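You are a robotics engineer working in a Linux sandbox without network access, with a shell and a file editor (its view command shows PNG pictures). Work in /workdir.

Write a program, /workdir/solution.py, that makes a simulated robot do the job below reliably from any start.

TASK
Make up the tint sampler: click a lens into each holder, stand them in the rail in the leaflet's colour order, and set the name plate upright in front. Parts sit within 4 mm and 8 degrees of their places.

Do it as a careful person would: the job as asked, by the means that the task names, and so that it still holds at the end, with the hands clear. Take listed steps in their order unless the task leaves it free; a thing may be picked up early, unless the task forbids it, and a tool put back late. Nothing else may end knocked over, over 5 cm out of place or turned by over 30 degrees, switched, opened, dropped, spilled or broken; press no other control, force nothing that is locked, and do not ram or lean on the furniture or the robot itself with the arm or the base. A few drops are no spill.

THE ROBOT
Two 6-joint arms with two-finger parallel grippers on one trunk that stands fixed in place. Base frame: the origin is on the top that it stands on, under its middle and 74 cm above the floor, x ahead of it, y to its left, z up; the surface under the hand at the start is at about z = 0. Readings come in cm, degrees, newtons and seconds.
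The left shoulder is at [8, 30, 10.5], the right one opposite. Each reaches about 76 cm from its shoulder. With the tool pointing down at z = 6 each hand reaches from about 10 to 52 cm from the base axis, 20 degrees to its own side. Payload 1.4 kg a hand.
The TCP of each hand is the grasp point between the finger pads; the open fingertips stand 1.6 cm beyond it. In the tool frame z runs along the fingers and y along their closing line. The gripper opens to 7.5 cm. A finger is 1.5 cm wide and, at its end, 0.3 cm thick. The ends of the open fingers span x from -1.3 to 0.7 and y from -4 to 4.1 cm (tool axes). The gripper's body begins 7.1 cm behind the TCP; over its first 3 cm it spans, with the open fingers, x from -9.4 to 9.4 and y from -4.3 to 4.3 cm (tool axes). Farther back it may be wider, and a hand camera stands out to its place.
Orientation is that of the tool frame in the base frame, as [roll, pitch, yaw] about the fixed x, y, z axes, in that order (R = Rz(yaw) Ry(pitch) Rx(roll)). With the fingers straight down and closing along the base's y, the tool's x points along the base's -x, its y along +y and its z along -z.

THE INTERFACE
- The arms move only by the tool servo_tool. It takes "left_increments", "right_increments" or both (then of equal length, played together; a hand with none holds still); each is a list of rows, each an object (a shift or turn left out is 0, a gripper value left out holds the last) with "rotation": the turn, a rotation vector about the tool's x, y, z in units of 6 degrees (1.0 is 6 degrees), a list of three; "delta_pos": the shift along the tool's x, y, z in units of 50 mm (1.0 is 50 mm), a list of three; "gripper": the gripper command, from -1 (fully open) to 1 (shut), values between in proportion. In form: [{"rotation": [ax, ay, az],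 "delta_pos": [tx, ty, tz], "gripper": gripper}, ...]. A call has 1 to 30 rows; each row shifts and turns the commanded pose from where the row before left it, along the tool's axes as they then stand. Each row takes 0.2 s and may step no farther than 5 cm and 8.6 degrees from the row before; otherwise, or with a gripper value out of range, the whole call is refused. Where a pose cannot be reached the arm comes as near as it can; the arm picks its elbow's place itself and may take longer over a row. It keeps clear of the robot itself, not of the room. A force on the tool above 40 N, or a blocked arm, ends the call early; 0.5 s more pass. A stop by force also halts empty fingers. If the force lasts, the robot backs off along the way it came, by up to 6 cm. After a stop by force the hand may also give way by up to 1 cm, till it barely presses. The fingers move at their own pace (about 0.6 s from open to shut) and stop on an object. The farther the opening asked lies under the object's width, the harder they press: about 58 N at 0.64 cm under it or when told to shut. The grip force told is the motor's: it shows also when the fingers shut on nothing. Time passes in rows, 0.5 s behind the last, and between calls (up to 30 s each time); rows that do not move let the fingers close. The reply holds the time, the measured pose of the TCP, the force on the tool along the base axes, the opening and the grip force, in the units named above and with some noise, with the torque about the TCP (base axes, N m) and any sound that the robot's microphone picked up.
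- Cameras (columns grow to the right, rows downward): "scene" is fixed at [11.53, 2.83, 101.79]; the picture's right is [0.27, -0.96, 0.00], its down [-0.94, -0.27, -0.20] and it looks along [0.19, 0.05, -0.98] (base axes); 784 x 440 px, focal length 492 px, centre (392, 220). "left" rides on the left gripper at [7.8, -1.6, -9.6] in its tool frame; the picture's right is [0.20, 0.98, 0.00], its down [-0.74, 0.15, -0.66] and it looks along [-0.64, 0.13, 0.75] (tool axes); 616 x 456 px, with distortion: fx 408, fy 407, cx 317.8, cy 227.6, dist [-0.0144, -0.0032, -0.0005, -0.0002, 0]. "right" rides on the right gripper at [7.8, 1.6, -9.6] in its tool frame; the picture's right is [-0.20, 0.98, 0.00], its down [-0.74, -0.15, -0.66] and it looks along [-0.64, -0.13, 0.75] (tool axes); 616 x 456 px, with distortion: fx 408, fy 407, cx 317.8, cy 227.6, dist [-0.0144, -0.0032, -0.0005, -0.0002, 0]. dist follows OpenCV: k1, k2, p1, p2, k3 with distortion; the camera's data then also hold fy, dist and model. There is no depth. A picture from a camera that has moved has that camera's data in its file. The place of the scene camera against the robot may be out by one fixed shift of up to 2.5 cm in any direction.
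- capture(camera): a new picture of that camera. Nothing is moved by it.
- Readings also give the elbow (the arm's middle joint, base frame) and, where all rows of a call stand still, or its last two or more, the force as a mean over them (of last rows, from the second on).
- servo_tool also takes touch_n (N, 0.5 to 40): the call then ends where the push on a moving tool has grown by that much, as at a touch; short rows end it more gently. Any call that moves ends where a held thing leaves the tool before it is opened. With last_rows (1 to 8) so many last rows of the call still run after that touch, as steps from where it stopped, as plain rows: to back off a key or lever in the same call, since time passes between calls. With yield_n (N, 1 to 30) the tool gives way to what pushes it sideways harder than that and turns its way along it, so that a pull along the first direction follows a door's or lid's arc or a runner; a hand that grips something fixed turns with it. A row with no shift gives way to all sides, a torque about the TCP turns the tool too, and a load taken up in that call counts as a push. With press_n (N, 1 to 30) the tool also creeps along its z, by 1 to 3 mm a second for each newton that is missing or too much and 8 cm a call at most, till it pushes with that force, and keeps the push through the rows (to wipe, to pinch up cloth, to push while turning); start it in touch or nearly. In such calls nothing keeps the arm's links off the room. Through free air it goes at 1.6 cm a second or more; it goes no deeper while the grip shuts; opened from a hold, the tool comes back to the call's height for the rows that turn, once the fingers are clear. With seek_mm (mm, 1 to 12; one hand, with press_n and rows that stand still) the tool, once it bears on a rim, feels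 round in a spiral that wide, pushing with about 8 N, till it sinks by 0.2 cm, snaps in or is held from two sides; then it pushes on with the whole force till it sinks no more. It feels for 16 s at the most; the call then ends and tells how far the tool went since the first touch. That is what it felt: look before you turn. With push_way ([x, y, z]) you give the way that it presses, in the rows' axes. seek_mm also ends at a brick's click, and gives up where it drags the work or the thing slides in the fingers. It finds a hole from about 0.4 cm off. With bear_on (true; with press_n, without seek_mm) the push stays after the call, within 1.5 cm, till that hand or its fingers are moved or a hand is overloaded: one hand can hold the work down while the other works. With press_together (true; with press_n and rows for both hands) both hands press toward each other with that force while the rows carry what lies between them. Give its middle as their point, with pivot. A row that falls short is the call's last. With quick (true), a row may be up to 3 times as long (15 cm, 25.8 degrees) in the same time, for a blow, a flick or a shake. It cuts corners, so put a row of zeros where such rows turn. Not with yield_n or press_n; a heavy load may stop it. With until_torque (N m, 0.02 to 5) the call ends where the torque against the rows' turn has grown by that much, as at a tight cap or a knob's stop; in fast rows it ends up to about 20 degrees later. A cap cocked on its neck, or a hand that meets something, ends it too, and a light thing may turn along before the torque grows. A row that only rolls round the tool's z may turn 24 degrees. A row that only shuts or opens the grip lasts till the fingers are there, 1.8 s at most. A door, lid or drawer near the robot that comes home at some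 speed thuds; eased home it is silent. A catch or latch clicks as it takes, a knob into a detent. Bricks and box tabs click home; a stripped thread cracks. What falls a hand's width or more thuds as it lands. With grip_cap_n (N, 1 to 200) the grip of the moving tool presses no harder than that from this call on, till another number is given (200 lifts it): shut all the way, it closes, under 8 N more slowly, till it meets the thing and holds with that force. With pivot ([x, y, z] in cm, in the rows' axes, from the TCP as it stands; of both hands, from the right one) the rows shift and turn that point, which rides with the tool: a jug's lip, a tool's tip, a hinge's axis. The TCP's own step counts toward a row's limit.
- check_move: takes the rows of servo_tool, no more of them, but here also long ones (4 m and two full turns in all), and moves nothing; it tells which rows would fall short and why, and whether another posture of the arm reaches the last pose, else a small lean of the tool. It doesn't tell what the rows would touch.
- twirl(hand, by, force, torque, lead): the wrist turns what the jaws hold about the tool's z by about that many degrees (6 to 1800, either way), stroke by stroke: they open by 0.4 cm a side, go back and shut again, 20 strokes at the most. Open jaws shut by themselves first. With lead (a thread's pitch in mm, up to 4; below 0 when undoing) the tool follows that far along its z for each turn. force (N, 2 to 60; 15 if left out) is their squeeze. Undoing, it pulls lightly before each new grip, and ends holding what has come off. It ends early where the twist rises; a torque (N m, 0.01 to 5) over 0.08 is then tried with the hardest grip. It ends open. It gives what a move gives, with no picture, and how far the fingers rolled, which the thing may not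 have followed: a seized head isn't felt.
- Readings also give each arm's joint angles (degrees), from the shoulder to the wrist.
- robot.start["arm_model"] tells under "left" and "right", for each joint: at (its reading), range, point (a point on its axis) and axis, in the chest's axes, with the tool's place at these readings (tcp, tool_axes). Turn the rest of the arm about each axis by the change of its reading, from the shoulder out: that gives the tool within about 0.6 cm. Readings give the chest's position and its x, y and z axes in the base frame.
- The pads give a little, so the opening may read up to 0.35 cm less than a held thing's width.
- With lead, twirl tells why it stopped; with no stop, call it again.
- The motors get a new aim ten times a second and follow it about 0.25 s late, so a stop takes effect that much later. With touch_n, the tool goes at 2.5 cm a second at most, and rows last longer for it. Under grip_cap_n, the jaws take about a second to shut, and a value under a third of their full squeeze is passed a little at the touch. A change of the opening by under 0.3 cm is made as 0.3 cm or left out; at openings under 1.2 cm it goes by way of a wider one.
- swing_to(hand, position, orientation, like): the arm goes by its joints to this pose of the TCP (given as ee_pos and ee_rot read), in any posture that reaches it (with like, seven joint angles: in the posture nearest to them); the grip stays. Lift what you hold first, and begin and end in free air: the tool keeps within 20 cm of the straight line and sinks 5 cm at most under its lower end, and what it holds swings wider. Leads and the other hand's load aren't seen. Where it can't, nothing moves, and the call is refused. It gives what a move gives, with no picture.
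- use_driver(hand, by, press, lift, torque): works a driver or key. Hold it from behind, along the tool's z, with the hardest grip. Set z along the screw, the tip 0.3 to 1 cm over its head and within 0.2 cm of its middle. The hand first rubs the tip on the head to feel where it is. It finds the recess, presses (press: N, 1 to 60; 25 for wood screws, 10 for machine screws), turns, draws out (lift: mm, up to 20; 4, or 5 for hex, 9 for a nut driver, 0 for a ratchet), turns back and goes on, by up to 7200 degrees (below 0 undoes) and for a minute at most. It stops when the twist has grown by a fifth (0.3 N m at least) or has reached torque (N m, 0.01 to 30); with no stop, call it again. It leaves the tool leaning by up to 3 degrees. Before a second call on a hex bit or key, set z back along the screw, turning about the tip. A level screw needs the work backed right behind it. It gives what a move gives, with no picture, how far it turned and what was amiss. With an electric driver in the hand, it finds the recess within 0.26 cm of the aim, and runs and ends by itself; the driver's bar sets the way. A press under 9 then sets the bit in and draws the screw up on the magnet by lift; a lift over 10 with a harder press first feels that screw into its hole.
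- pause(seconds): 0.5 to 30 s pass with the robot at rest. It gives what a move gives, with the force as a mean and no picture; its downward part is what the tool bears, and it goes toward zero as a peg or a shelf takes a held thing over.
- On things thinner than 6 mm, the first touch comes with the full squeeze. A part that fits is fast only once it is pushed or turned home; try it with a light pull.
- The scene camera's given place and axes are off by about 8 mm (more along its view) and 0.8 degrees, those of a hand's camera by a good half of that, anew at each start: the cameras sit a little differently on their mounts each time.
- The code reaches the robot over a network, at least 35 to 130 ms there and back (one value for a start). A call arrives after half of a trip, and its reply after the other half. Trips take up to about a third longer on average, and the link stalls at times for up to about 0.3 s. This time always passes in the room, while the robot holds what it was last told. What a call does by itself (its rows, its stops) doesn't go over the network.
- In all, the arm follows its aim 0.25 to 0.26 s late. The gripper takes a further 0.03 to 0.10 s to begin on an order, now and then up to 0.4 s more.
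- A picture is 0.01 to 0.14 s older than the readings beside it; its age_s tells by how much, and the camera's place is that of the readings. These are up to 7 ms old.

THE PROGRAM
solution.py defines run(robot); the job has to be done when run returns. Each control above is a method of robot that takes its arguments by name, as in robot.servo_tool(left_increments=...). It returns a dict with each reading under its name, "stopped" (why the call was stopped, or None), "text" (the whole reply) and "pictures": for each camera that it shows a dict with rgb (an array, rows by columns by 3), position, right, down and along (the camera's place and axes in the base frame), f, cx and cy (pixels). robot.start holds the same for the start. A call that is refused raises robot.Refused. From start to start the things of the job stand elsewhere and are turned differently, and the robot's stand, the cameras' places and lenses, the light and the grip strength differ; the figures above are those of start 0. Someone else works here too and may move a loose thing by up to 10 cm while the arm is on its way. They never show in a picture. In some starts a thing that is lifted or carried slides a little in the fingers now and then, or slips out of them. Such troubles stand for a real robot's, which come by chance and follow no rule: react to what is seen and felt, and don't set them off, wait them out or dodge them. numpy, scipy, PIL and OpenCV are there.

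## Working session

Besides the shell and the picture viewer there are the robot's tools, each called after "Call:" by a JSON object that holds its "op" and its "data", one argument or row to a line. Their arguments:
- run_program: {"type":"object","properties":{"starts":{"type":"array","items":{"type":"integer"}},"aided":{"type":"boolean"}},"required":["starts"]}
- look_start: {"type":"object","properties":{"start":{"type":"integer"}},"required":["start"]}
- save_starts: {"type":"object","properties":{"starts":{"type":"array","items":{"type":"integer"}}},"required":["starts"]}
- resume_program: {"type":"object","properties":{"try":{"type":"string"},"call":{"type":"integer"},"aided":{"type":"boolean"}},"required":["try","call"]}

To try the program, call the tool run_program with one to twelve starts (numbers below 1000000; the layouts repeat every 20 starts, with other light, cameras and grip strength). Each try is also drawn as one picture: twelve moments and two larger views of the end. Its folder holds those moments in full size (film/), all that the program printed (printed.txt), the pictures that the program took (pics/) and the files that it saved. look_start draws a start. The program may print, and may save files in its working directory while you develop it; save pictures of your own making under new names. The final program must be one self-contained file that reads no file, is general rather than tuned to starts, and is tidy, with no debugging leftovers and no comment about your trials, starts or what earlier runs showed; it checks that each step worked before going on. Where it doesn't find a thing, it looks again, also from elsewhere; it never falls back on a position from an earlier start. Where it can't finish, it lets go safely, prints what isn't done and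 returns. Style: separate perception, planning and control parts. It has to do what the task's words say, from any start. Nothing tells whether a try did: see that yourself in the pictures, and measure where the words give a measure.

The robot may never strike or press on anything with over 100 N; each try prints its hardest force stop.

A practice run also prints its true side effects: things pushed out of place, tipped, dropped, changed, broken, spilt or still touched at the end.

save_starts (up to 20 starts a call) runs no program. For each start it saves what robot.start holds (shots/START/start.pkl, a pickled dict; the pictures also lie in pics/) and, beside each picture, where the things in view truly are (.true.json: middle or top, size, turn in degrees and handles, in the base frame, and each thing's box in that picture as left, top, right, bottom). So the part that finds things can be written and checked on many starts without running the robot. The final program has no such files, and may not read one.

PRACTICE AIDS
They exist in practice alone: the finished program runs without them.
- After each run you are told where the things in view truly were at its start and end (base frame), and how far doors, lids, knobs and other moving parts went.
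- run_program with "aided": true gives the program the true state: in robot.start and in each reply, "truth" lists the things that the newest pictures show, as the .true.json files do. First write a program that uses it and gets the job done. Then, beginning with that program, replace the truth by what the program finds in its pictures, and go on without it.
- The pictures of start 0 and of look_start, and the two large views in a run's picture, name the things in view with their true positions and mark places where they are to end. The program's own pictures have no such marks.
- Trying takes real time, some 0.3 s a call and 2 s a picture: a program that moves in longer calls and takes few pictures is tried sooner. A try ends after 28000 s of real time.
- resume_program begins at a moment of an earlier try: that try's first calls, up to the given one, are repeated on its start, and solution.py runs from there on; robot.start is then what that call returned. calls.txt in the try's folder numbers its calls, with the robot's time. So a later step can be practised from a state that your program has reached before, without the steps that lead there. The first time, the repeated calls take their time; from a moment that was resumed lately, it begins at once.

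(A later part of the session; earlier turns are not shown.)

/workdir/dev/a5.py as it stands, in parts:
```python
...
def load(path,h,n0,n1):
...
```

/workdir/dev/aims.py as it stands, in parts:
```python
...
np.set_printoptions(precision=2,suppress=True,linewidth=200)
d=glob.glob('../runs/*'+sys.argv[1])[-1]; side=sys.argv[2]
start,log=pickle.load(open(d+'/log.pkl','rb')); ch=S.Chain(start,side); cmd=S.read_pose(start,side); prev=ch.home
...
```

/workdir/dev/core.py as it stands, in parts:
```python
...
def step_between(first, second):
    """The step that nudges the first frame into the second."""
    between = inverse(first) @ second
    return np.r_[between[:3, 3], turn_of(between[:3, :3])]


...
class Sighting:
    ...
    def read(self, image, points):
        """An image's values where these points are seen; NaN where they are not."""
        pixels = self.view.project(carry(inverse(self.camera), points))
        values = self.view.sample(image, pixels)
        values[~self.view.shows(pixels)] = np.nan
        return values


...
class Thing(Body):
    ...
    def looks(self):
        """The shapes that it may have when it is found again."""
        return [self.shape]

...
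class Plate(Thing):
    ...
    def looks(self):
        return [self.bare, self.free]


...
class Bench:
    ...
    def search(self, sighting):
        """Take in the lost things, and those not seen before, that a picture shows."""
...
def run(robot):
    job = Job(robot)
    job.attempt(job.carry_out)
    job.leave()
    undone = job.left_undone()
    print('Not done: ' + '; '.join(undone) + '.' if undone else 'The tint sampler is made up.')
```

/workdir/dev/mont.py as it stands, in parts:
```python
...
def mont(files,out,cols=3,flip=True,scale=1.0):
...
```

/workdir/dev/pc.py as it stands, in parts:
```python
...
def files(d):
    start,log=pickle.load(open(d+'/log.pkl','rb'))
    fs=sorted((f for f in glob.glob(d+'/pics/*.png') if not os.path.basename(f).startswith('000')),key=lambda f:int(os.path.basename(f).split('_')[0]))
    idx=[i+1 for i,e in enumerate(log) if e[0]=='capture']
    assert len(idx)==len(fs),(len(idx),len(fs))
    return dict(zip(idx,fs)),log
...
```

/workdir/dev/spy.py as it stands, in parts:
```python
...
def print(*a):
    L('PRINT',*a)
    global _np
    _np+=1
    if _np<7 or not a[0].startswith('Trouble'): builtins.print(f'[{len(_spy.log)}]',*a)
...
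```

Call:
{"op": "run_program", "data": {
  "starts": [230,231,232,233,234,235],
  "aided": true
}}

```text
start 230: the program ran to its end; ended at 2317 s after 1182 calls; force stops 0; side effects: none; picture: runs/025_start230/film.png
truly, at the start (base frame, cm): black lens holder middle [28.7, 24.0, 1.3], turned 75.0 degrees; black lens holder middle [28.7, 14.0, 1.3], turned -94.0 degrees; black lens holder middle [28.7, 5.3, 1.3], turned -88.0 degrees; black lens holder middle [28.7, -3.0, 1.3], turned -90.0 degrees; black lens holder middle [28.7, -11.3, 1.3], turned -93.0 degrees; black lens holder middle [28.7, -20.0, 1.3], turned -86.0 degrees; black lens holder middle [28.7, -28.1, 1.3], turned -92.0 degrees; cream name plate middle [28.5, -37.5, 2.6], turned 0.0 degrees; yellow lens middle [46.0, 31.5, 2.3], turned -90.0 degrees; orange lens middle [46.0, -30.0, 2.3], turned -90.0 degrees; pink lens middle [38.5, 24.0, 2.3], turned -90.0 degrees; purple lens middle [38.5, -37.5, 2.3], turned -90.0 degrees; blue lens middle [46.0, 24.0, 2.3], turned -90.0 degrees; green lens middle [38.5, -30.0, 2.3], turned -90.0 degrees; grey lens middle [38.5, 31.5, 2.3], turned -90.0 degrees; oak sample stand middle [43.5, -3.0, 3.5], turned -90.0 degrees
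truly, at the end (base frame, cm): black lens holder middle [46.5, -20.3, 7.4], turned -89.0 degrees; black lens holder middle [53.6, 14.3, 3.8], turned -93.0 degrees; black lens holder middle [34.4, 4.0, 2.7], turned -92.0 degrees; black lens holder middle [50.6, -8.7, 2.7], turned -90.0 degrees; black lens holder middle [46.5, 8.6, 7.4], turned -90.0 degrees; black lens holder middle [46.5, -3.0, 7.4], turned -90.0 degrees; black lens holder middle [46.5, -14.6, 7.4], turned -90.0 degrees; cream name plate middle [39.6, -3.0, 4.2], turned 90.0 degrees; yellow lens middle [51.1, 14.4, 3.0], turned -61.0 degrees; orange lens middle [48.2, 8.6, 9.5], turned -59.0 degrees; pink lens middle [36.9, 4.0, 3.7], turned 170.0 degrees; purple lens middle [48.2, -3.0, 9.5], turned -66.0 degrees; blue lens middle [53.1, -8.8, 1.8], turned -132.0 degrees; green lens middle [48.3, -14.6, 9.5], turned -85.0 degrees; grey lens middle [48.3, -20.3, 9.5], turned 86.0 degrees; lens sample board middle [36.0, -3.0, 1.1], turned -90.0 degrees
[118] Trouble: dropped on purpose.
[266] Trouble: dropped on purpose.
[350] Trouble: dropped on purpose.
[433] Trouble: the holder is not to be found.
[517] Trouble: the holder is not to be found.
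[531] Trouble: dropped on purpose.
[1182] Not done: 3 holders are not in the rail.

start 231: the program ran to its end; ended at 2810 s after 1348 calls; force stops 0; side effects: none; picture: runs/025_start231/film.png
truly, at the start (base frame, cm): black lens holder middle [23.7, 22.1, 1.3], turned -87.0 degrees; black lens holder middle [23.7, 14.0, 1.3], turned -94.0 degrees; black lens holder middle [23.7, 5.3, 1.3], turned -88.0 degrees; black lens holder middle [23.7, -3.0, 1.3], turned -90.0 degrees; black lens holder middle [23.7, -11.3, 1.3], turned -93.0 degrees; black lens holder middle [23.7, -28.1, 1.3], turned -92.0 degrees; cream name plate middle [23.5, -37.5, 2.6], turned 0.0 degrees; yellow lens middle [41.0, 31.5, 2.3], turned -90.0 degrees; orange lens middle [41.0, -30.0, 2.3], turned -90.0 degrees; purple lens middle [33.5, -37.5, 2.3], turned -90.0 degrees; blue lens middle [41.0, 24.0, 2.3], turned -90.0 degrees; green lens middle [33.5, -30.0, 2.3], turned -90.0 degrees; grey lens middle [33.5, 31.5, 2.3], turned -90.0 degrees; oak sample stand middle [38.5, -3.0, 3.5], turned -90.0 degrees; lens sample board middle [31.0, -3.0, 1.1], turned -90.0 degrees; tint sampler leaflet middle [60.3, 4.6, 13.3], turned -91.0 degrees
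truly, at the end (base frame, cm): black lens holder middle [30.2, 9.7, 2.3], turned -92.0 degrees; black lens holder middle [41.5, 14.4, 7.4], turned -90.0 degrees; black lens holder middle [41.5, -8.8, 7.4], turned -90.0 degrees; black lens holder middle [30.7, -15.0, 2.3], turned -89.0 degrees; black lens holder middle [23.8, -11.3, 1.3], turned -93.0 degrees; black lens holder middle [23.7, -28.1, 1.3], turned -92.0 degrees; cream name plate middle [34.5, -3.0, 4.2], turned 90.0 degrees; yellow lens middle [43.3, 14.4, 9.5], turned -120.0 degrees; pink lens middle [32.7, 9.6, 3.1], turned -105.0 degrees; purple lens middle [31.5, -31.3, 1.8], turned -76.0 degrees; blue lens middle [43.3, -8.8, 9.5], turned -125.0 degrees; green lens middle [32.6, -27.1, 1.7], turned -83.0 degrees; grey lens middle [33.3, -15.0, 3.2], turned -150.0 degrees; lens sample board middle [31.0, -3.0, 1.1], turned -90.0 degrees; oak sample stand middle [38.5, -3.0, 3.5], turned -90.0 degrees
[94] Trouble: dropped on purpose.
[163] Trouble: the lens is not to be found.
[233] Trouble: the lens is not to be found.
[249] Trouble: dropped on purpose.
[318] Trouble: the lens is not to be found.
[388] Trouble: the lens is not to be found.
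[1348] Not done: 2 lenses are not clicked in; 5 holders are not in the rail.

start 232: the program ran to its end; ended at 3457 s after 1641 calls; force stops 0; side effects: none; picture: runs/025_start232/film.png
truly, at the start (base frame, cm): black lens holder middle [27.5, 18.2, 1.3], turned 117.0 degrees; black lens holder middle [28.7, 9.0, 1.3], turned -94.0 degrees; black lens holder middle [28.7, -8.0, 1.3], turned -90.0 degrees; black lens holder middle [28.7, -16.3, 1.3], turned -93.0 degrees; black lens holder middle [28.7, -25.0, 1.3], turned -86.0 degrees; black lens holder middle [28.7, -33.1, 1.3], turned -92.0 degrees; cream name plate middle [28.5, -42.5, 2.6], turned 0.0 degrees; yellow lens middle [46.0, 26.5, 2.3], turned -90.0 degrees; orange lens middle [46.0, -35.0, 2.3], turned -90.0 degrees; pink lens middle [38.5, 19.0, 2.3], turned -90.0 degrees; purple lens middle [38.5, -42.5, 2.3], turned -90.0 degrees; blue lens middle [46.0, 19.0, 2.3], turned -90.0 degrees; green lens middle [38.5, -35.0, 2.3], turned -90.0 degrees; grey lens middle [38.5, 26.5, 2.3], turned -90.0 degrees; oak sample stand middle [43.5, -8.0, 3.5], turned -90.0 degrees; lens sample board middle [36.0, -8.0, 1.1], turned -90.0 degrees
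truly, at the end (base frame, cm): black lens holder middle [27.5, 18.2, 1.3], turned 117.0 degrees; black lens holder middle [49.2, 9.4, 3.3], turned -89.0 degrees; black lens holder middle [34.5, -15.3, 2.6], turned -87.0 degrees; black lens holder middle [36.3, 0.4, 2.7], turned -124.0 degrees; black lens holder middle [51.4, -12.8, 2.0], turned -84.0 degrees; black lens holder middle [30.2, -27.6, 1.3], turned -82.0 degrees; black lens holder middle [33.0, -22.9, 1.3], turned -86.0 degrees; cream name plate middle [30.0, -36.2, 2.6], turned -1.0 degrees; yellow lens middle [51.6, 9.4, 2.0], turned -115.0 degrees; orange lens middle [44.0, -34.8, 2.0], turned -90.0 degrees; pink lens middle [38.4, -0.9, 3.7], turned -156.0 degrees; purple lens middle [35.6, -22.7, 1.6], turned -65.0 degrees; blue lens middle [54.0, -12.5, 1.5], turned -123.0 degrees; green lens middle [36.7, -34.1, 1.9], turned -86.0 degrees; grey lens middle [37.0, -15.5, 3.5], turned -132.0 degrees; lens sample board middle [36.0, -8.0, 1.1], turned -90.0 degrees
[63] Trouble: dropped on purpose.
[133] Trouble: the lens is not to be found.
[204] Trouble: the lens is not to be found.
[253] Trouble: dropped on purpose.
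[324] Trouble: the lens is not to be found.
[396] Trouble: the lens is not to be found.
[1641] Not done: 2 lenses are not clicked in; 7 holders are not in the rail; 1 name plate is not in its place.

start 233: the program ran to its end; ended at 1257 s after 747 calls; force stops 0; side effects: none; picture: runs/025_start233/film.png
truly, at the start (base frame, cm): black lens holder middle [28.7, 22.1, 1.3], turned -87.0 degrees; black lens holder middle [28.7, 14.0, 1.3], turned -94.0 degrees; black lens holder middle [28.7, -3.0, 1.3], turned -90.0 degrees; black lens holder middle [28.7, -11.3, 1.3], turned -93.0 degrees; black lens holder middle [28.7, -20.0, 1.3], turned -86.0 degrees; black lens holder middle [28.7, -28.1, 1.3], turned -92.0 degrees; cream name plate middle [28.5, -37.5, 2.6], turned 0.0 degrees; yellow lens middle [46.0, 31.5, 2.3], turned -90.0 degrees; orange lens middle [46.0, -30.0, 2.3], turned -90.0 degrees; pink lens middle [38.5, 24.0, 2.3], turned -90.0 degrees; purple lens middle [38.5, -37.5, 2.3], turned -90.0 degrees; blue lens middle [46.0, 24.0, 2.3], turned -90.0 degrees; green lens middle [38.5, -30.0, 2.3], turned -90.0 degrees; grey lens middle [38.5, 31.5, 2.3], turned -90.0 degrees; oak sample stand middle [43.5, -3.0, 3.5], turned -90.0 degrees; lens sample board middle [36.0, -3.0, 1.1], turned -90.0 degrees
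truly, at the end (base frame, cm): black lens holder middle [46.5, 2.8, 7.4], turned -90.0 degrees; black lens holder middle [46.5, -8.8, 7.4], turned -90.0 degrees; black lens holder middle [28.7, 5.3, 1.3], turned -88.0 degrees; black lens holder middle [46.5, -20.4, 7.4], turned -90.0 degrees; black lens holder middle [46.5, -3.0, 7.4], turned -90.0 degrees; black lens holder middle [46.5, -14.6, 7.4], turned -90.0 degrees; black lens holder middle [46.5, 8.6, 7.4], turned -90.0 degrees; cream name plate middle [39.5, -3.0, 4.2], turned 90.0 degrees; orange lens middle [48.2, 8.6, 9.5], turned -84.0 degrees; pink lens middle [48.2, 2.8, 9.5], turned -97.0 degrees; purple lens middle [48.2, -3.0, 9.5], turned -45.0 degrees; blue lens middle [48.2, -8.8, 9.5], turned -105.0 degrees; green lens middle [48.2, -14.6, 9.5], turned -76.0 degrees; grey lens middle [48.3, -20.4, 9.5], turned -135.0 degrees; lens sample board middle [36.0, -3.0, 1.1], turned -90.0 degrees; oak sample stand middle [43.5, -3.0, 3.5], turned -90.0 degrees
[61] Trouble: dropped on purpose.
[86] Trouble: dropped on purpose.
[138] Trouble: dropped on purpose.
[207] Trouble: the lens is not to be found.
[277] Trouble: the lens is not to be found.
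[507] Trouble: dropped on purpose.
[747] Not done: 1 lenses are not clicked in; 1 holders are not in the rail.

start 234: the program ran to its end; ended at 2629 s after 1359 calls; force stops 0; side effects: none; picture: runs/025_start234/film.png
truly, at the start (base frame, cm): black lens holder middle [28.7, 17.1, 1.3], turned -87.0 degrees; black lens holder middle [28.7, 9.0, 1.3], turned -94.0 degrees; black lens holder middle [28.7, 0.3, 1.3], turned -88.0 degrees; black lens holder middle [28.7, -16.3, 1.3], turned -93.0 degrees; black lens holder middle [28.7, -25.0, 1.3], turned -86.0 degrees; black lens holder middle [28.7, -33.1, 1.3], turned -92.0 degrees; cream name plate middle [28.5, -42.5, 2.6], turned 0.0 degrees; yellow lens middle [46.0, 26.5, 2.3], turned -90.0 degrees; orange lens middle [46.0, -35.0, 2.3], turned -90.0 degrees; pink lens middle [38.5, 19.0, 2.3], turned -90.0 degrees; purple lens middle [38.5, -42.5, 2.3], turned -90.0 degrees; blue lens middle [46.0, 19.0, 2.3], turned -90.0 degrees; green lens middle [38.5, -35.0, 2.3], turned -90.0 degrees; grey lens middle [38.5, 26.5, 2.3], turned -90.0 degrees; oak sample stand middle [43.5, -8.0, 3.5], turned -90.0 degrees; lens sample board middle [36.0, -8.0, 1.1], turned -90.0 degrees
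truly, at the end (base frame, cm): black lens holder middle [34.9, 4.7, 2.2], turned -92.0 degrees; black lens holder middle [28.7, 9.0, 1.3], turned -94.0 degrees; black lens holder middle [46.6, -25.5, 7.4], turned -90.0 degrees; black lens holder middle [35.7, -16.2, 2.7], turned -94.0 degrees; black lens holder middle [28.7, -16.3, 1.3], turned -93.0 degrees; black lens holder middle [46.6, 3.6, 7.4], turned -90.0 degrees; black lens holder middle [28.7, -33.1, 1.3], turned -92.0 degrees; cream name plate middle [39.5, -8.0, 4.2], turned 90.0 degrees; orange lens middle [48.3, 3.6, 9.5], turned -77.0 degrees; pink lens middle [37.5, 4.6, 3.0], turned -103.0 degrees; purple lens middle [37.5, -39.7, 1.7], turned -85.0 degrees; blue lens middle [38.2, -16.6, 3.7], turned -137.0 degrees; green lens middle [33.1, -33.7, 1.9], turned -89.0 degrees; grey lens middle [48.3, -25.5, 9.5], turned -127.0 degrees; lens sample board middle [36.0, -8.0, 1.1], turned -90.0 degrees; oak sample stand middle [43.5, -8.0, 3.5], turned -90.0 degrees
[60] Trouble: dropped on purpose.
[68] Trouble: the lens is not in its holder.
[76] Trouble: the lens is not in its holder.
[84] Trouble: the lens is not in its holder.
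[92] Trouble: the lens is not in its holder.
[100] Trouble: the lens is not in its holder.
[1359] Not done: 3 lenses are not clicked in; 5 holders are not in the rail.

start 235: the program ran to its end; ended at 3999 s after 1835 calls; force stops 0; side effects: none; picture: runs/025_start235/film.png
truly, at the start (base frame, cm): black lens holder middle [23.7, 22.1, 1.3], turned -87.0 degrees; black lens holder middle [23.7, 14.0, 1.3], turned -94.0 degrees; black lens holder middle [23.7, 5.3, 1.3], turned -88.0 degrees; black lens holder middle [23.7, -3.0, 1.3], turned -90.0 degrees; black lens holder middle [23.7, -11.3, 1.3], turned -93.0 degrees; black lens holder middle [23.7, -20.0, 1.3], turned -86.0 degrees; black lens holder middle [23.7, -28.1, 1.3], turned -92.0 degrees; cream name plate middle [23.5, -37.5, 2.6], turned 0.0 degrees; yellow lens middle [41.0, 31.5, 2.3], turned -90.0 degrees; orange lens middle [41.0, -30.0, 2.3], turned -90.0 degrees; pink lens middle [33.5, 24.0, 2.3], turned -90.0 degrees; purple lens middle [33.5, -37.5, 2.3], turned -90.0 degrees; blue lens middle [41.0, 24.0, 2.3], turned -90.0 degrees; green lens middle [33.5, -30.0, 2.3], turned -90.0 degrees; grey lens middle [33.5, 31.5, 2.3], turned -90.0 degrees; oak sample stand middle [38.5, -3.0, 3.5], turned -90.0 degrees
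truly, at the end (base frame, cm): black lens holder middle [32.5, 8.7, 2.3], turned -16.0 degrees; black lens holder middle [28.5, -0.6, 2.1], turned -104.0 degrees; black lens holder middle [22.7, 5.2, 1.3], turned -91.0 degrees; black lens holder middle [31.6, -17.5, 2.9], turned -87.0 degrees; black lens holder middle [28.9, 3.7, 2.6], turned -103.0 degrees; black lens holder middle [49.9, -17.7, 0.5], turned -141.0 degrees; black lens holder middle [23.7, -28.1, 1.3], turned -92.0 degrees; cream name plate middle [34.6, -3.1, 4.2], turned 90.0 degrees; yellow lens middle [32.8, 11.3, 2.9], turned -43.0 degrees; orange lens middle [31.3, 3.2, 3.6], turned -59.0 degrees; purple lens middle [33.1, -35.5, 1.9], turned -93.0 degrees; blue lens middle [31.0, -1.3, 2.8], turned -129.0 degrees; green lens middle [48.2, -15.6, 0.2], turned -164.0 degrees; grey lens middle [34.0, -17.4, 4.0], turned -148.0 degrees; lens sample board middle [31.0, -3.0, 1.1], turned -90.0 degrees; oak sample stand middle [38.5, -3.0, 3.5], turned -90.0 degrees
[64] Trouble: dropped on purpose.
[133] Trouble: the lens is not to be found.
[203] Trouble: the lens is not to be found.
[246] Trouble: dropped on purpose.
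[315] Trouble: the lens is not to be found.
[385] Trouble: the lens is not to be found.
[1835] Not done: 2 lenses are not clicked in; 7 holders are not in the rail.
```

```bash
cd /workdir/dev && export OMP_NUM_THREADS=1 OPENBLAS_NUM_THREADS=1 && cat > drops.py <<'EOF'
import pickle,sys,glob,re,numpy as np
np.set_printoptions(precision=1,suppress=True,linewidth=200)
def stand_of(start,log):
    for e in [('',0,start)]+log:
        for t in e[2].get('truth',[]) or []:
            if 'stand' in t['name']: return np.array(t['centre'][:2]+[0])
            if 'board' in t['name']: return np.array([t['centre'][0]+7.5,t['centre'][1],0])
if __name__=='__main__':
  for d in sorted(glob.glob('../runs/'+sys.argv[1]+'*')):
    start,log=pickle.load(open(d+'/log.pkl','rb')); st=stand_of(start,log); lines=open(d+'/log.txt').read().split('\n')
    for i,l in enumerate(lines):
        m=re.match(r'\[(\d+)\] DROP (lens|holder)(\S)@.* at \[(.*?)\].* path (\d+)',l)
        if not m: continue
        c=int(m[1]); at=np.array(m[4].split(),float); col='yellow orange pink purple blue green grey'.split()[int(m[3])]
        seen=[t for e in log[c+2:c+40] if e[0]=='capture' for t in e[2].get('truth',[]) if t['name'].startswith(col)]
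        res=next((x for x in lines[i+3:] if re.search('Trouble|PICK_UP|CLICK',x)),'')
        t=seen[0] if seen else None
        print(d[-3:],c,m[2],col,'path',m[5],'at',at,'->',*([np.array(t['centre'])-st,'tilt',t['tilt']] if t else ['unseen']),re.sub(r'@.*|PRINT ','',res)[:60])
EOF
python3 drops.py 025
```

```text
230 116 lens pink path 11 at [-9.5 20.6  5.4] -> [-9.5 20.8  1.1] tilt 0 [124] PICK_UP lens0
230 264 lens grey path 9 at [-10.6  31.5   5.5] -> [-10.6  31.6   1.1] tilt 0 [270] PICK_UP lens6
230 348 holder yellow path 18 at [ 1.7 17.4 11.1] -> [ 7.6 17.4  3. ] tilt 169 [433] Trouble: the holder is not to be found.
230 529 holder purple path 6 at [-10.7 -14.4   4.7] -> [-10.7 -14.3   1.6] tilt 0 [539] PICK_UP holder2
230 552 holder pink path 9 at [-6.9  6.7  8. ] -> [-6.6  7.1  3.6] tilt 20 [637] Trouble: the holder is not to be found.
230 735 holder blue path 19 at [ 1.9 -6.  11.1] -> [ 9.6 -5.8  1.8] tilt 26 [820] Trouble: the holder is not to be found.
230 915 holder orange path 8 at [-10.   -4.1   5.3] -> [-9.9 -4.1  1.6] tilt 0 [921] PICK_UP holder3
230 1071 holder grey path 11 at [-17.9  22.2   3.8] -> [-18.   22.2   1.6] tilt 0 [1077] PICK_UP holder6
231 92 lens green path 6 at [ -6.  -24.    5.3] -> [ -6.  -24.3   1.7] tilt 19 [163] Trouble: the lens is not to be found.
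231 247 lens purple path 9 at [ -7.2 -28.4   5.4] -> [ -7.  -28.3   1.9] tilt 22 [318] Trouble: the lens is not to be found.
231 565 holder pink path 17 at [-6.3 12.8  8.6] -> [-5.7 12.7  3.1] tilt 11 [650] Trouble: the holder is not to be found.
231 746 holder grey path 17 at [ -5.8 -12.1   8.6] -> [ -5.3 -11.9   3.2] tilt 12 [831] Trouble: the holder is not to be found.
231 929 holder orange path 9 at [-10.2 -10.6   5.2] -> [-10.5 -10.6   3. ] tilt 10 [1014] Trouble: the holder is not to be found.
232 61 lens green path 5 at [ -6.2 -26.5   5.3] -> [ -6.5 -26.3   2.1] tilt 30 [133] Trouble: the lens is not to be found.
232 251 lens orange path 4 at [  1.3 -27.    5.3] -> [  0.8 -26.9   2.1] tilt 30 [324] Trouble: the lens is not to be found.
232 567 holder purple path 14 at [ -8.6 -14.9   6.4] -> [ -7.9 -14.7   1.6] tilt 0 [573] PICK_UP holder4
232 585 holder blue path 19 at [ 2.5 -5.5 11.2] -> [10.3 -4.5  1.5] tilt 18 [672] Trouble: the holder is not to be found.
232 773 holder grey path 20 at [-7.1 -7.3  8.4] -> [-6.5 -7.3  3.6] tilt 23 [861] Trouble: the holder is not to be found.
232 965 holder yellow path 18 at [ 1.4 17.3 10.8] -> [ 7.9 17.4  2.1] tilt 35 [1052] Trouble: the holder is not to be found.
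232 1155 holder pink path 19 at [ 1.2  5.8 11.3] -> [-4.7  6.4  3.8] tilt 18 [1242] Trouble: the holder is not to be found.
233 59 lens green path 15 at [-12.2 -16.7   5.2] -> [-12.1 -16.8   1.7] tilt 0 [67] CLICK right holder5
233 84 lens purple path 5 at [ -5.7 -33.4   5.8] -> [ -5.5 -33.7   2.3] tilt 0 [90] PICK_UP lens2
233 136 lens yellow path 11 at [-2.4 28.4  5.2] -> [-2.5 28.3  1.7] tilt 19 [207] Trouble: the lens is not to be found.
233 505 holder orange path 11 at [-10.1 -17.7   5.1] -> [-10.  -17.6   1.6] tilt 0 [513] PICK_UP holder3
234 58 lens green path 9 at [-10.3 -25.7   5.3] -> [-10.4 -25.7   1.9] tilt 0 [66] CLICK right holder5
234 176 lens purple path 6 at [ -6.  -31.6   5.3] -> [ -6.  -31.9   1.8] tilt 19 [248] Trouble: the lens is not to be found.
234 338 lens yellow path 11 at [-4.  30.1  5.2] -> [-4.4 29.6  2.3] tilt 36 [410] Trouble: the lens is not to be found.
234 640 holder blue path 17 at [-1.  -6.  10.9] -> [-5.1 -6.1  3.7] tilt 20 [725] Trouble: the holder is not to be found.
234 808 holder pink path 17 at [-6.2 12.6  8.6] -> [-5.9 12.6  3.1] tilt 11 [893] Trouble: the holder is not to be found.
235 62 lens purple path 5 at [ -5.5 -32.9   5.3] -> [ -5.4 -32.7   2. ] tilt 27 [133] Trouble: the lens is not to be found.
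235 244 lens pink path 4 at [-6.2 26.6  5.1] -> [-6.6 26.4  2.1] tilt 30 [315] Trouble: the lens is not to be found.
235 508 holder yellow path 15 at [-3.7 17.6 11.1] -> [-3.3 17.6  5.1] tilt 20 [593] Trouble: the holder is not to be found.
235 688 holder green path 19 at [  1.8 -11.6  11.2] -> [  9.7 -12.6   0.2] tilt 180 [734] Trouble: the right arm has no clear way to [-19.  -29.
235 870 holder grey path 20 at [ -4.8 -14.6  10. ] -> [ -4.1 -14.4   4.3] tilt 21 [955] Trouble: the holder is not to be found.
235 1051 holder blue path 17 at [-6.8  3.9  8.1] -> [-6.7  3.8  3.7] tilt 16 [1136] Trouble: the holder is not to be found.
235 1232 holder orange path 18 at [-5.8  6.   8.9] -> [-6.4  7.3  4.2] tilt 24 [1317] Trouble: the holder is not to be found.
```

```bash
cd /workdir/dev && export OMP_NUM_THREADS=1 OPENBLAS_NUM_THREADS=1 && python3 - <<'EOF'
import pickle,glob,numpy as np,core as S,collections
np.set_printoptions(precision=2,suppress=True,linewidth=200)
N=collections.Counter()
for d in sorted(glob.glob('../runs/0[12]*')):
    try: R=pickle.load(open(d+'/looks.pkl','rb'))
    except Exception: continue
    prev=None; out=[]
    for r in R:
        if r.get('load') is None: prev=None; continue
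        if prev is None: N[r['held']]+=1
        s=S.step_between(r['load0'],r['load'])
        if np.abs(s[:3]).max()>0.17 or np.abs(s[3:]).max()>2.5: out.append(f"{r['call']} {r['held']}{'' if prev is None else '*'} {s[[0,2,4]]}")
        prev=r
    if out: print(d[8:],'; '.join(out)[:400])
print(N)
EOF
```

```text
015_start120 493 holder* [ 0.22  0.13 -8.59]; 521 holder* [-0.06  0.37 -2.96]; 530 holder* [-0.04  0.58 -7.37]
015_start121 60 lens* [-0.4   0.3  -3.59]; 63 lens* [ 0.16 -0.03  4.83]; 66 lens* [ 0.25 -0.3  -1.95]; 69 lens* [-0.24  0.31  1.38]; 73 lens* [ 0.25 -0.29 -1.  ]; 80 lens* [-0.27  0.04 -7.34]; 93 lens* [-0.31  0.18 -6.97]; 123 lens* [ 0.49 -0.21 15.31]; 1181 holder* [ 0.11  0.17 -5.2 ]; 1222 holder [ 0.21 -0.21 -2.53]; 1265 holder* [ 0.08  0.04 -4.01]; 1267 holder* [-0.14  0.25  3.19]; 1269 holder* [ 0.15 -0.2
016_start122 120 lens* [-0.15 -0.06 -6.95]; 133 lens* [0.14 0.04 7.1 ]
016_start123 108 lens* [-0.13 -0.03 -5.96]; 114 lens* [0.09 0.12 7.04]; 116 lens* [-0.29  0.02 -9.35]; 129 lens* [ 0.35  0.06 15.38]; 134 lens* [ 0.02 -0.22 -6.92]; 141 lens* [-0.34  0.18 -5.94]; 296 lens* [-0.4   0.47  0.62]; 300 lens* [ 0.33 -0.36  0.25]; 420 holder [ 0.16 -0.23 -2.8 ]; 479 holder [ 0.17 -0.14 -2.19]; 509 holder [ 0.17 -0.21 -2.36]; 535 holder [ 0.16 -0.21 -2.58]
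016_start125 222 lens* [-0.23  0.11 -6.12]; 235 lens* [ 0.16 -0.    6.81]; 322 holder [ 0.17 -0.18 -2.15]; 366 holder [ 0.18 -0.19 -2.9 ]; 607 holder [ 0.04 -0.06 -2.7 ]; 754 holder [ 0.03 -0.06 -3.05]
016_start126 261 lens* [-0.28  0.12 -6.62]; 274 lens* [-0.35  0.33 -7.03]; 287 lens* [ -0.02  -0.18 -18.59]; 300 lens* [0.89 0.68 4.11]; 336 lens* [-0.21  0.31 -6.14]; 352 lens* [-0.03 -0.3   4.09]; 354 lens* [-0.01 -0.05  3.05]
017_start200 573 name plate [ 0.25 -0.05 -0.94]
017_start202 589 name plate [ 0.8  -0.02 -0.18]; 593 name plate* [ 0.8  -0.16  0.62]
017_start203 645 lens [-0.06  0.19  0.76]
017_start204 493 name plate [ 1.63 -0.29  0.42]
017_start207 608 name plate [-0.01 -0.21 -0.46]
017_start209 672 name plate* [ 0.15  0.23 -3.31]; 711 name plate* [ 0.1   0.16 -3.96]; 716 name plate* [ 0.24  0.05 -4.86]
017_start210 578 name plate* [ 1.39  0.01 -1.  ]
017_start211 273 holder [-0.11 -1.11 13.14]
020_start200 60 name plate [-1.05 -0.09 -0.75]
024_start213 368 holder [-0.05 -0.46  4.93]
024_start215 462 holder [-0.06 -0.43  5.16]
024_start218 414 holder [-0.02 -0.16  2.62]
024_start219 360 holder [ 0.04 -0.47  4.45]
Counter({'lens': 237, 'holder': 205, 'name plate': 38})
```

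```bash
cd /workdir/dev && export OMP_NUM_THREADS=1 OPENBLAS_NUM_THREADS=1 && cat > caps.py <<'EOF'
"""caps.py run:call run:call ... : the n-th capture after each call"""
import sys,glob,pc,cv2,mont,os
ims=[]
for a in sys.argv[1:]:
    run,c,*k=a.split(':'); F,log=pc.files(glob.glob('../runs/*'+run)[-1]); call=[x for x in sorted(F) if x>int(c)][int(k[0]) if k else 0]
    im=cv2.imread(F[call])[::-1,::-1].copy(); cv2.putText(im,f'{run[-3:]}:{call}',(4,20),0,0.7,(0,255,255),2); ims.append(im)
mont.mont(ims,'m1.png',3,False,float(os.environ.get('SC',0.6)))
EOF
python3 caps.py 025_start231:92 025_start232:61 025_start234:338 025_start234:58 025_start235:244:1 025_start231:565 025_start231:929 025_start232:773 025_start235:508
```

```text
(no output)
```

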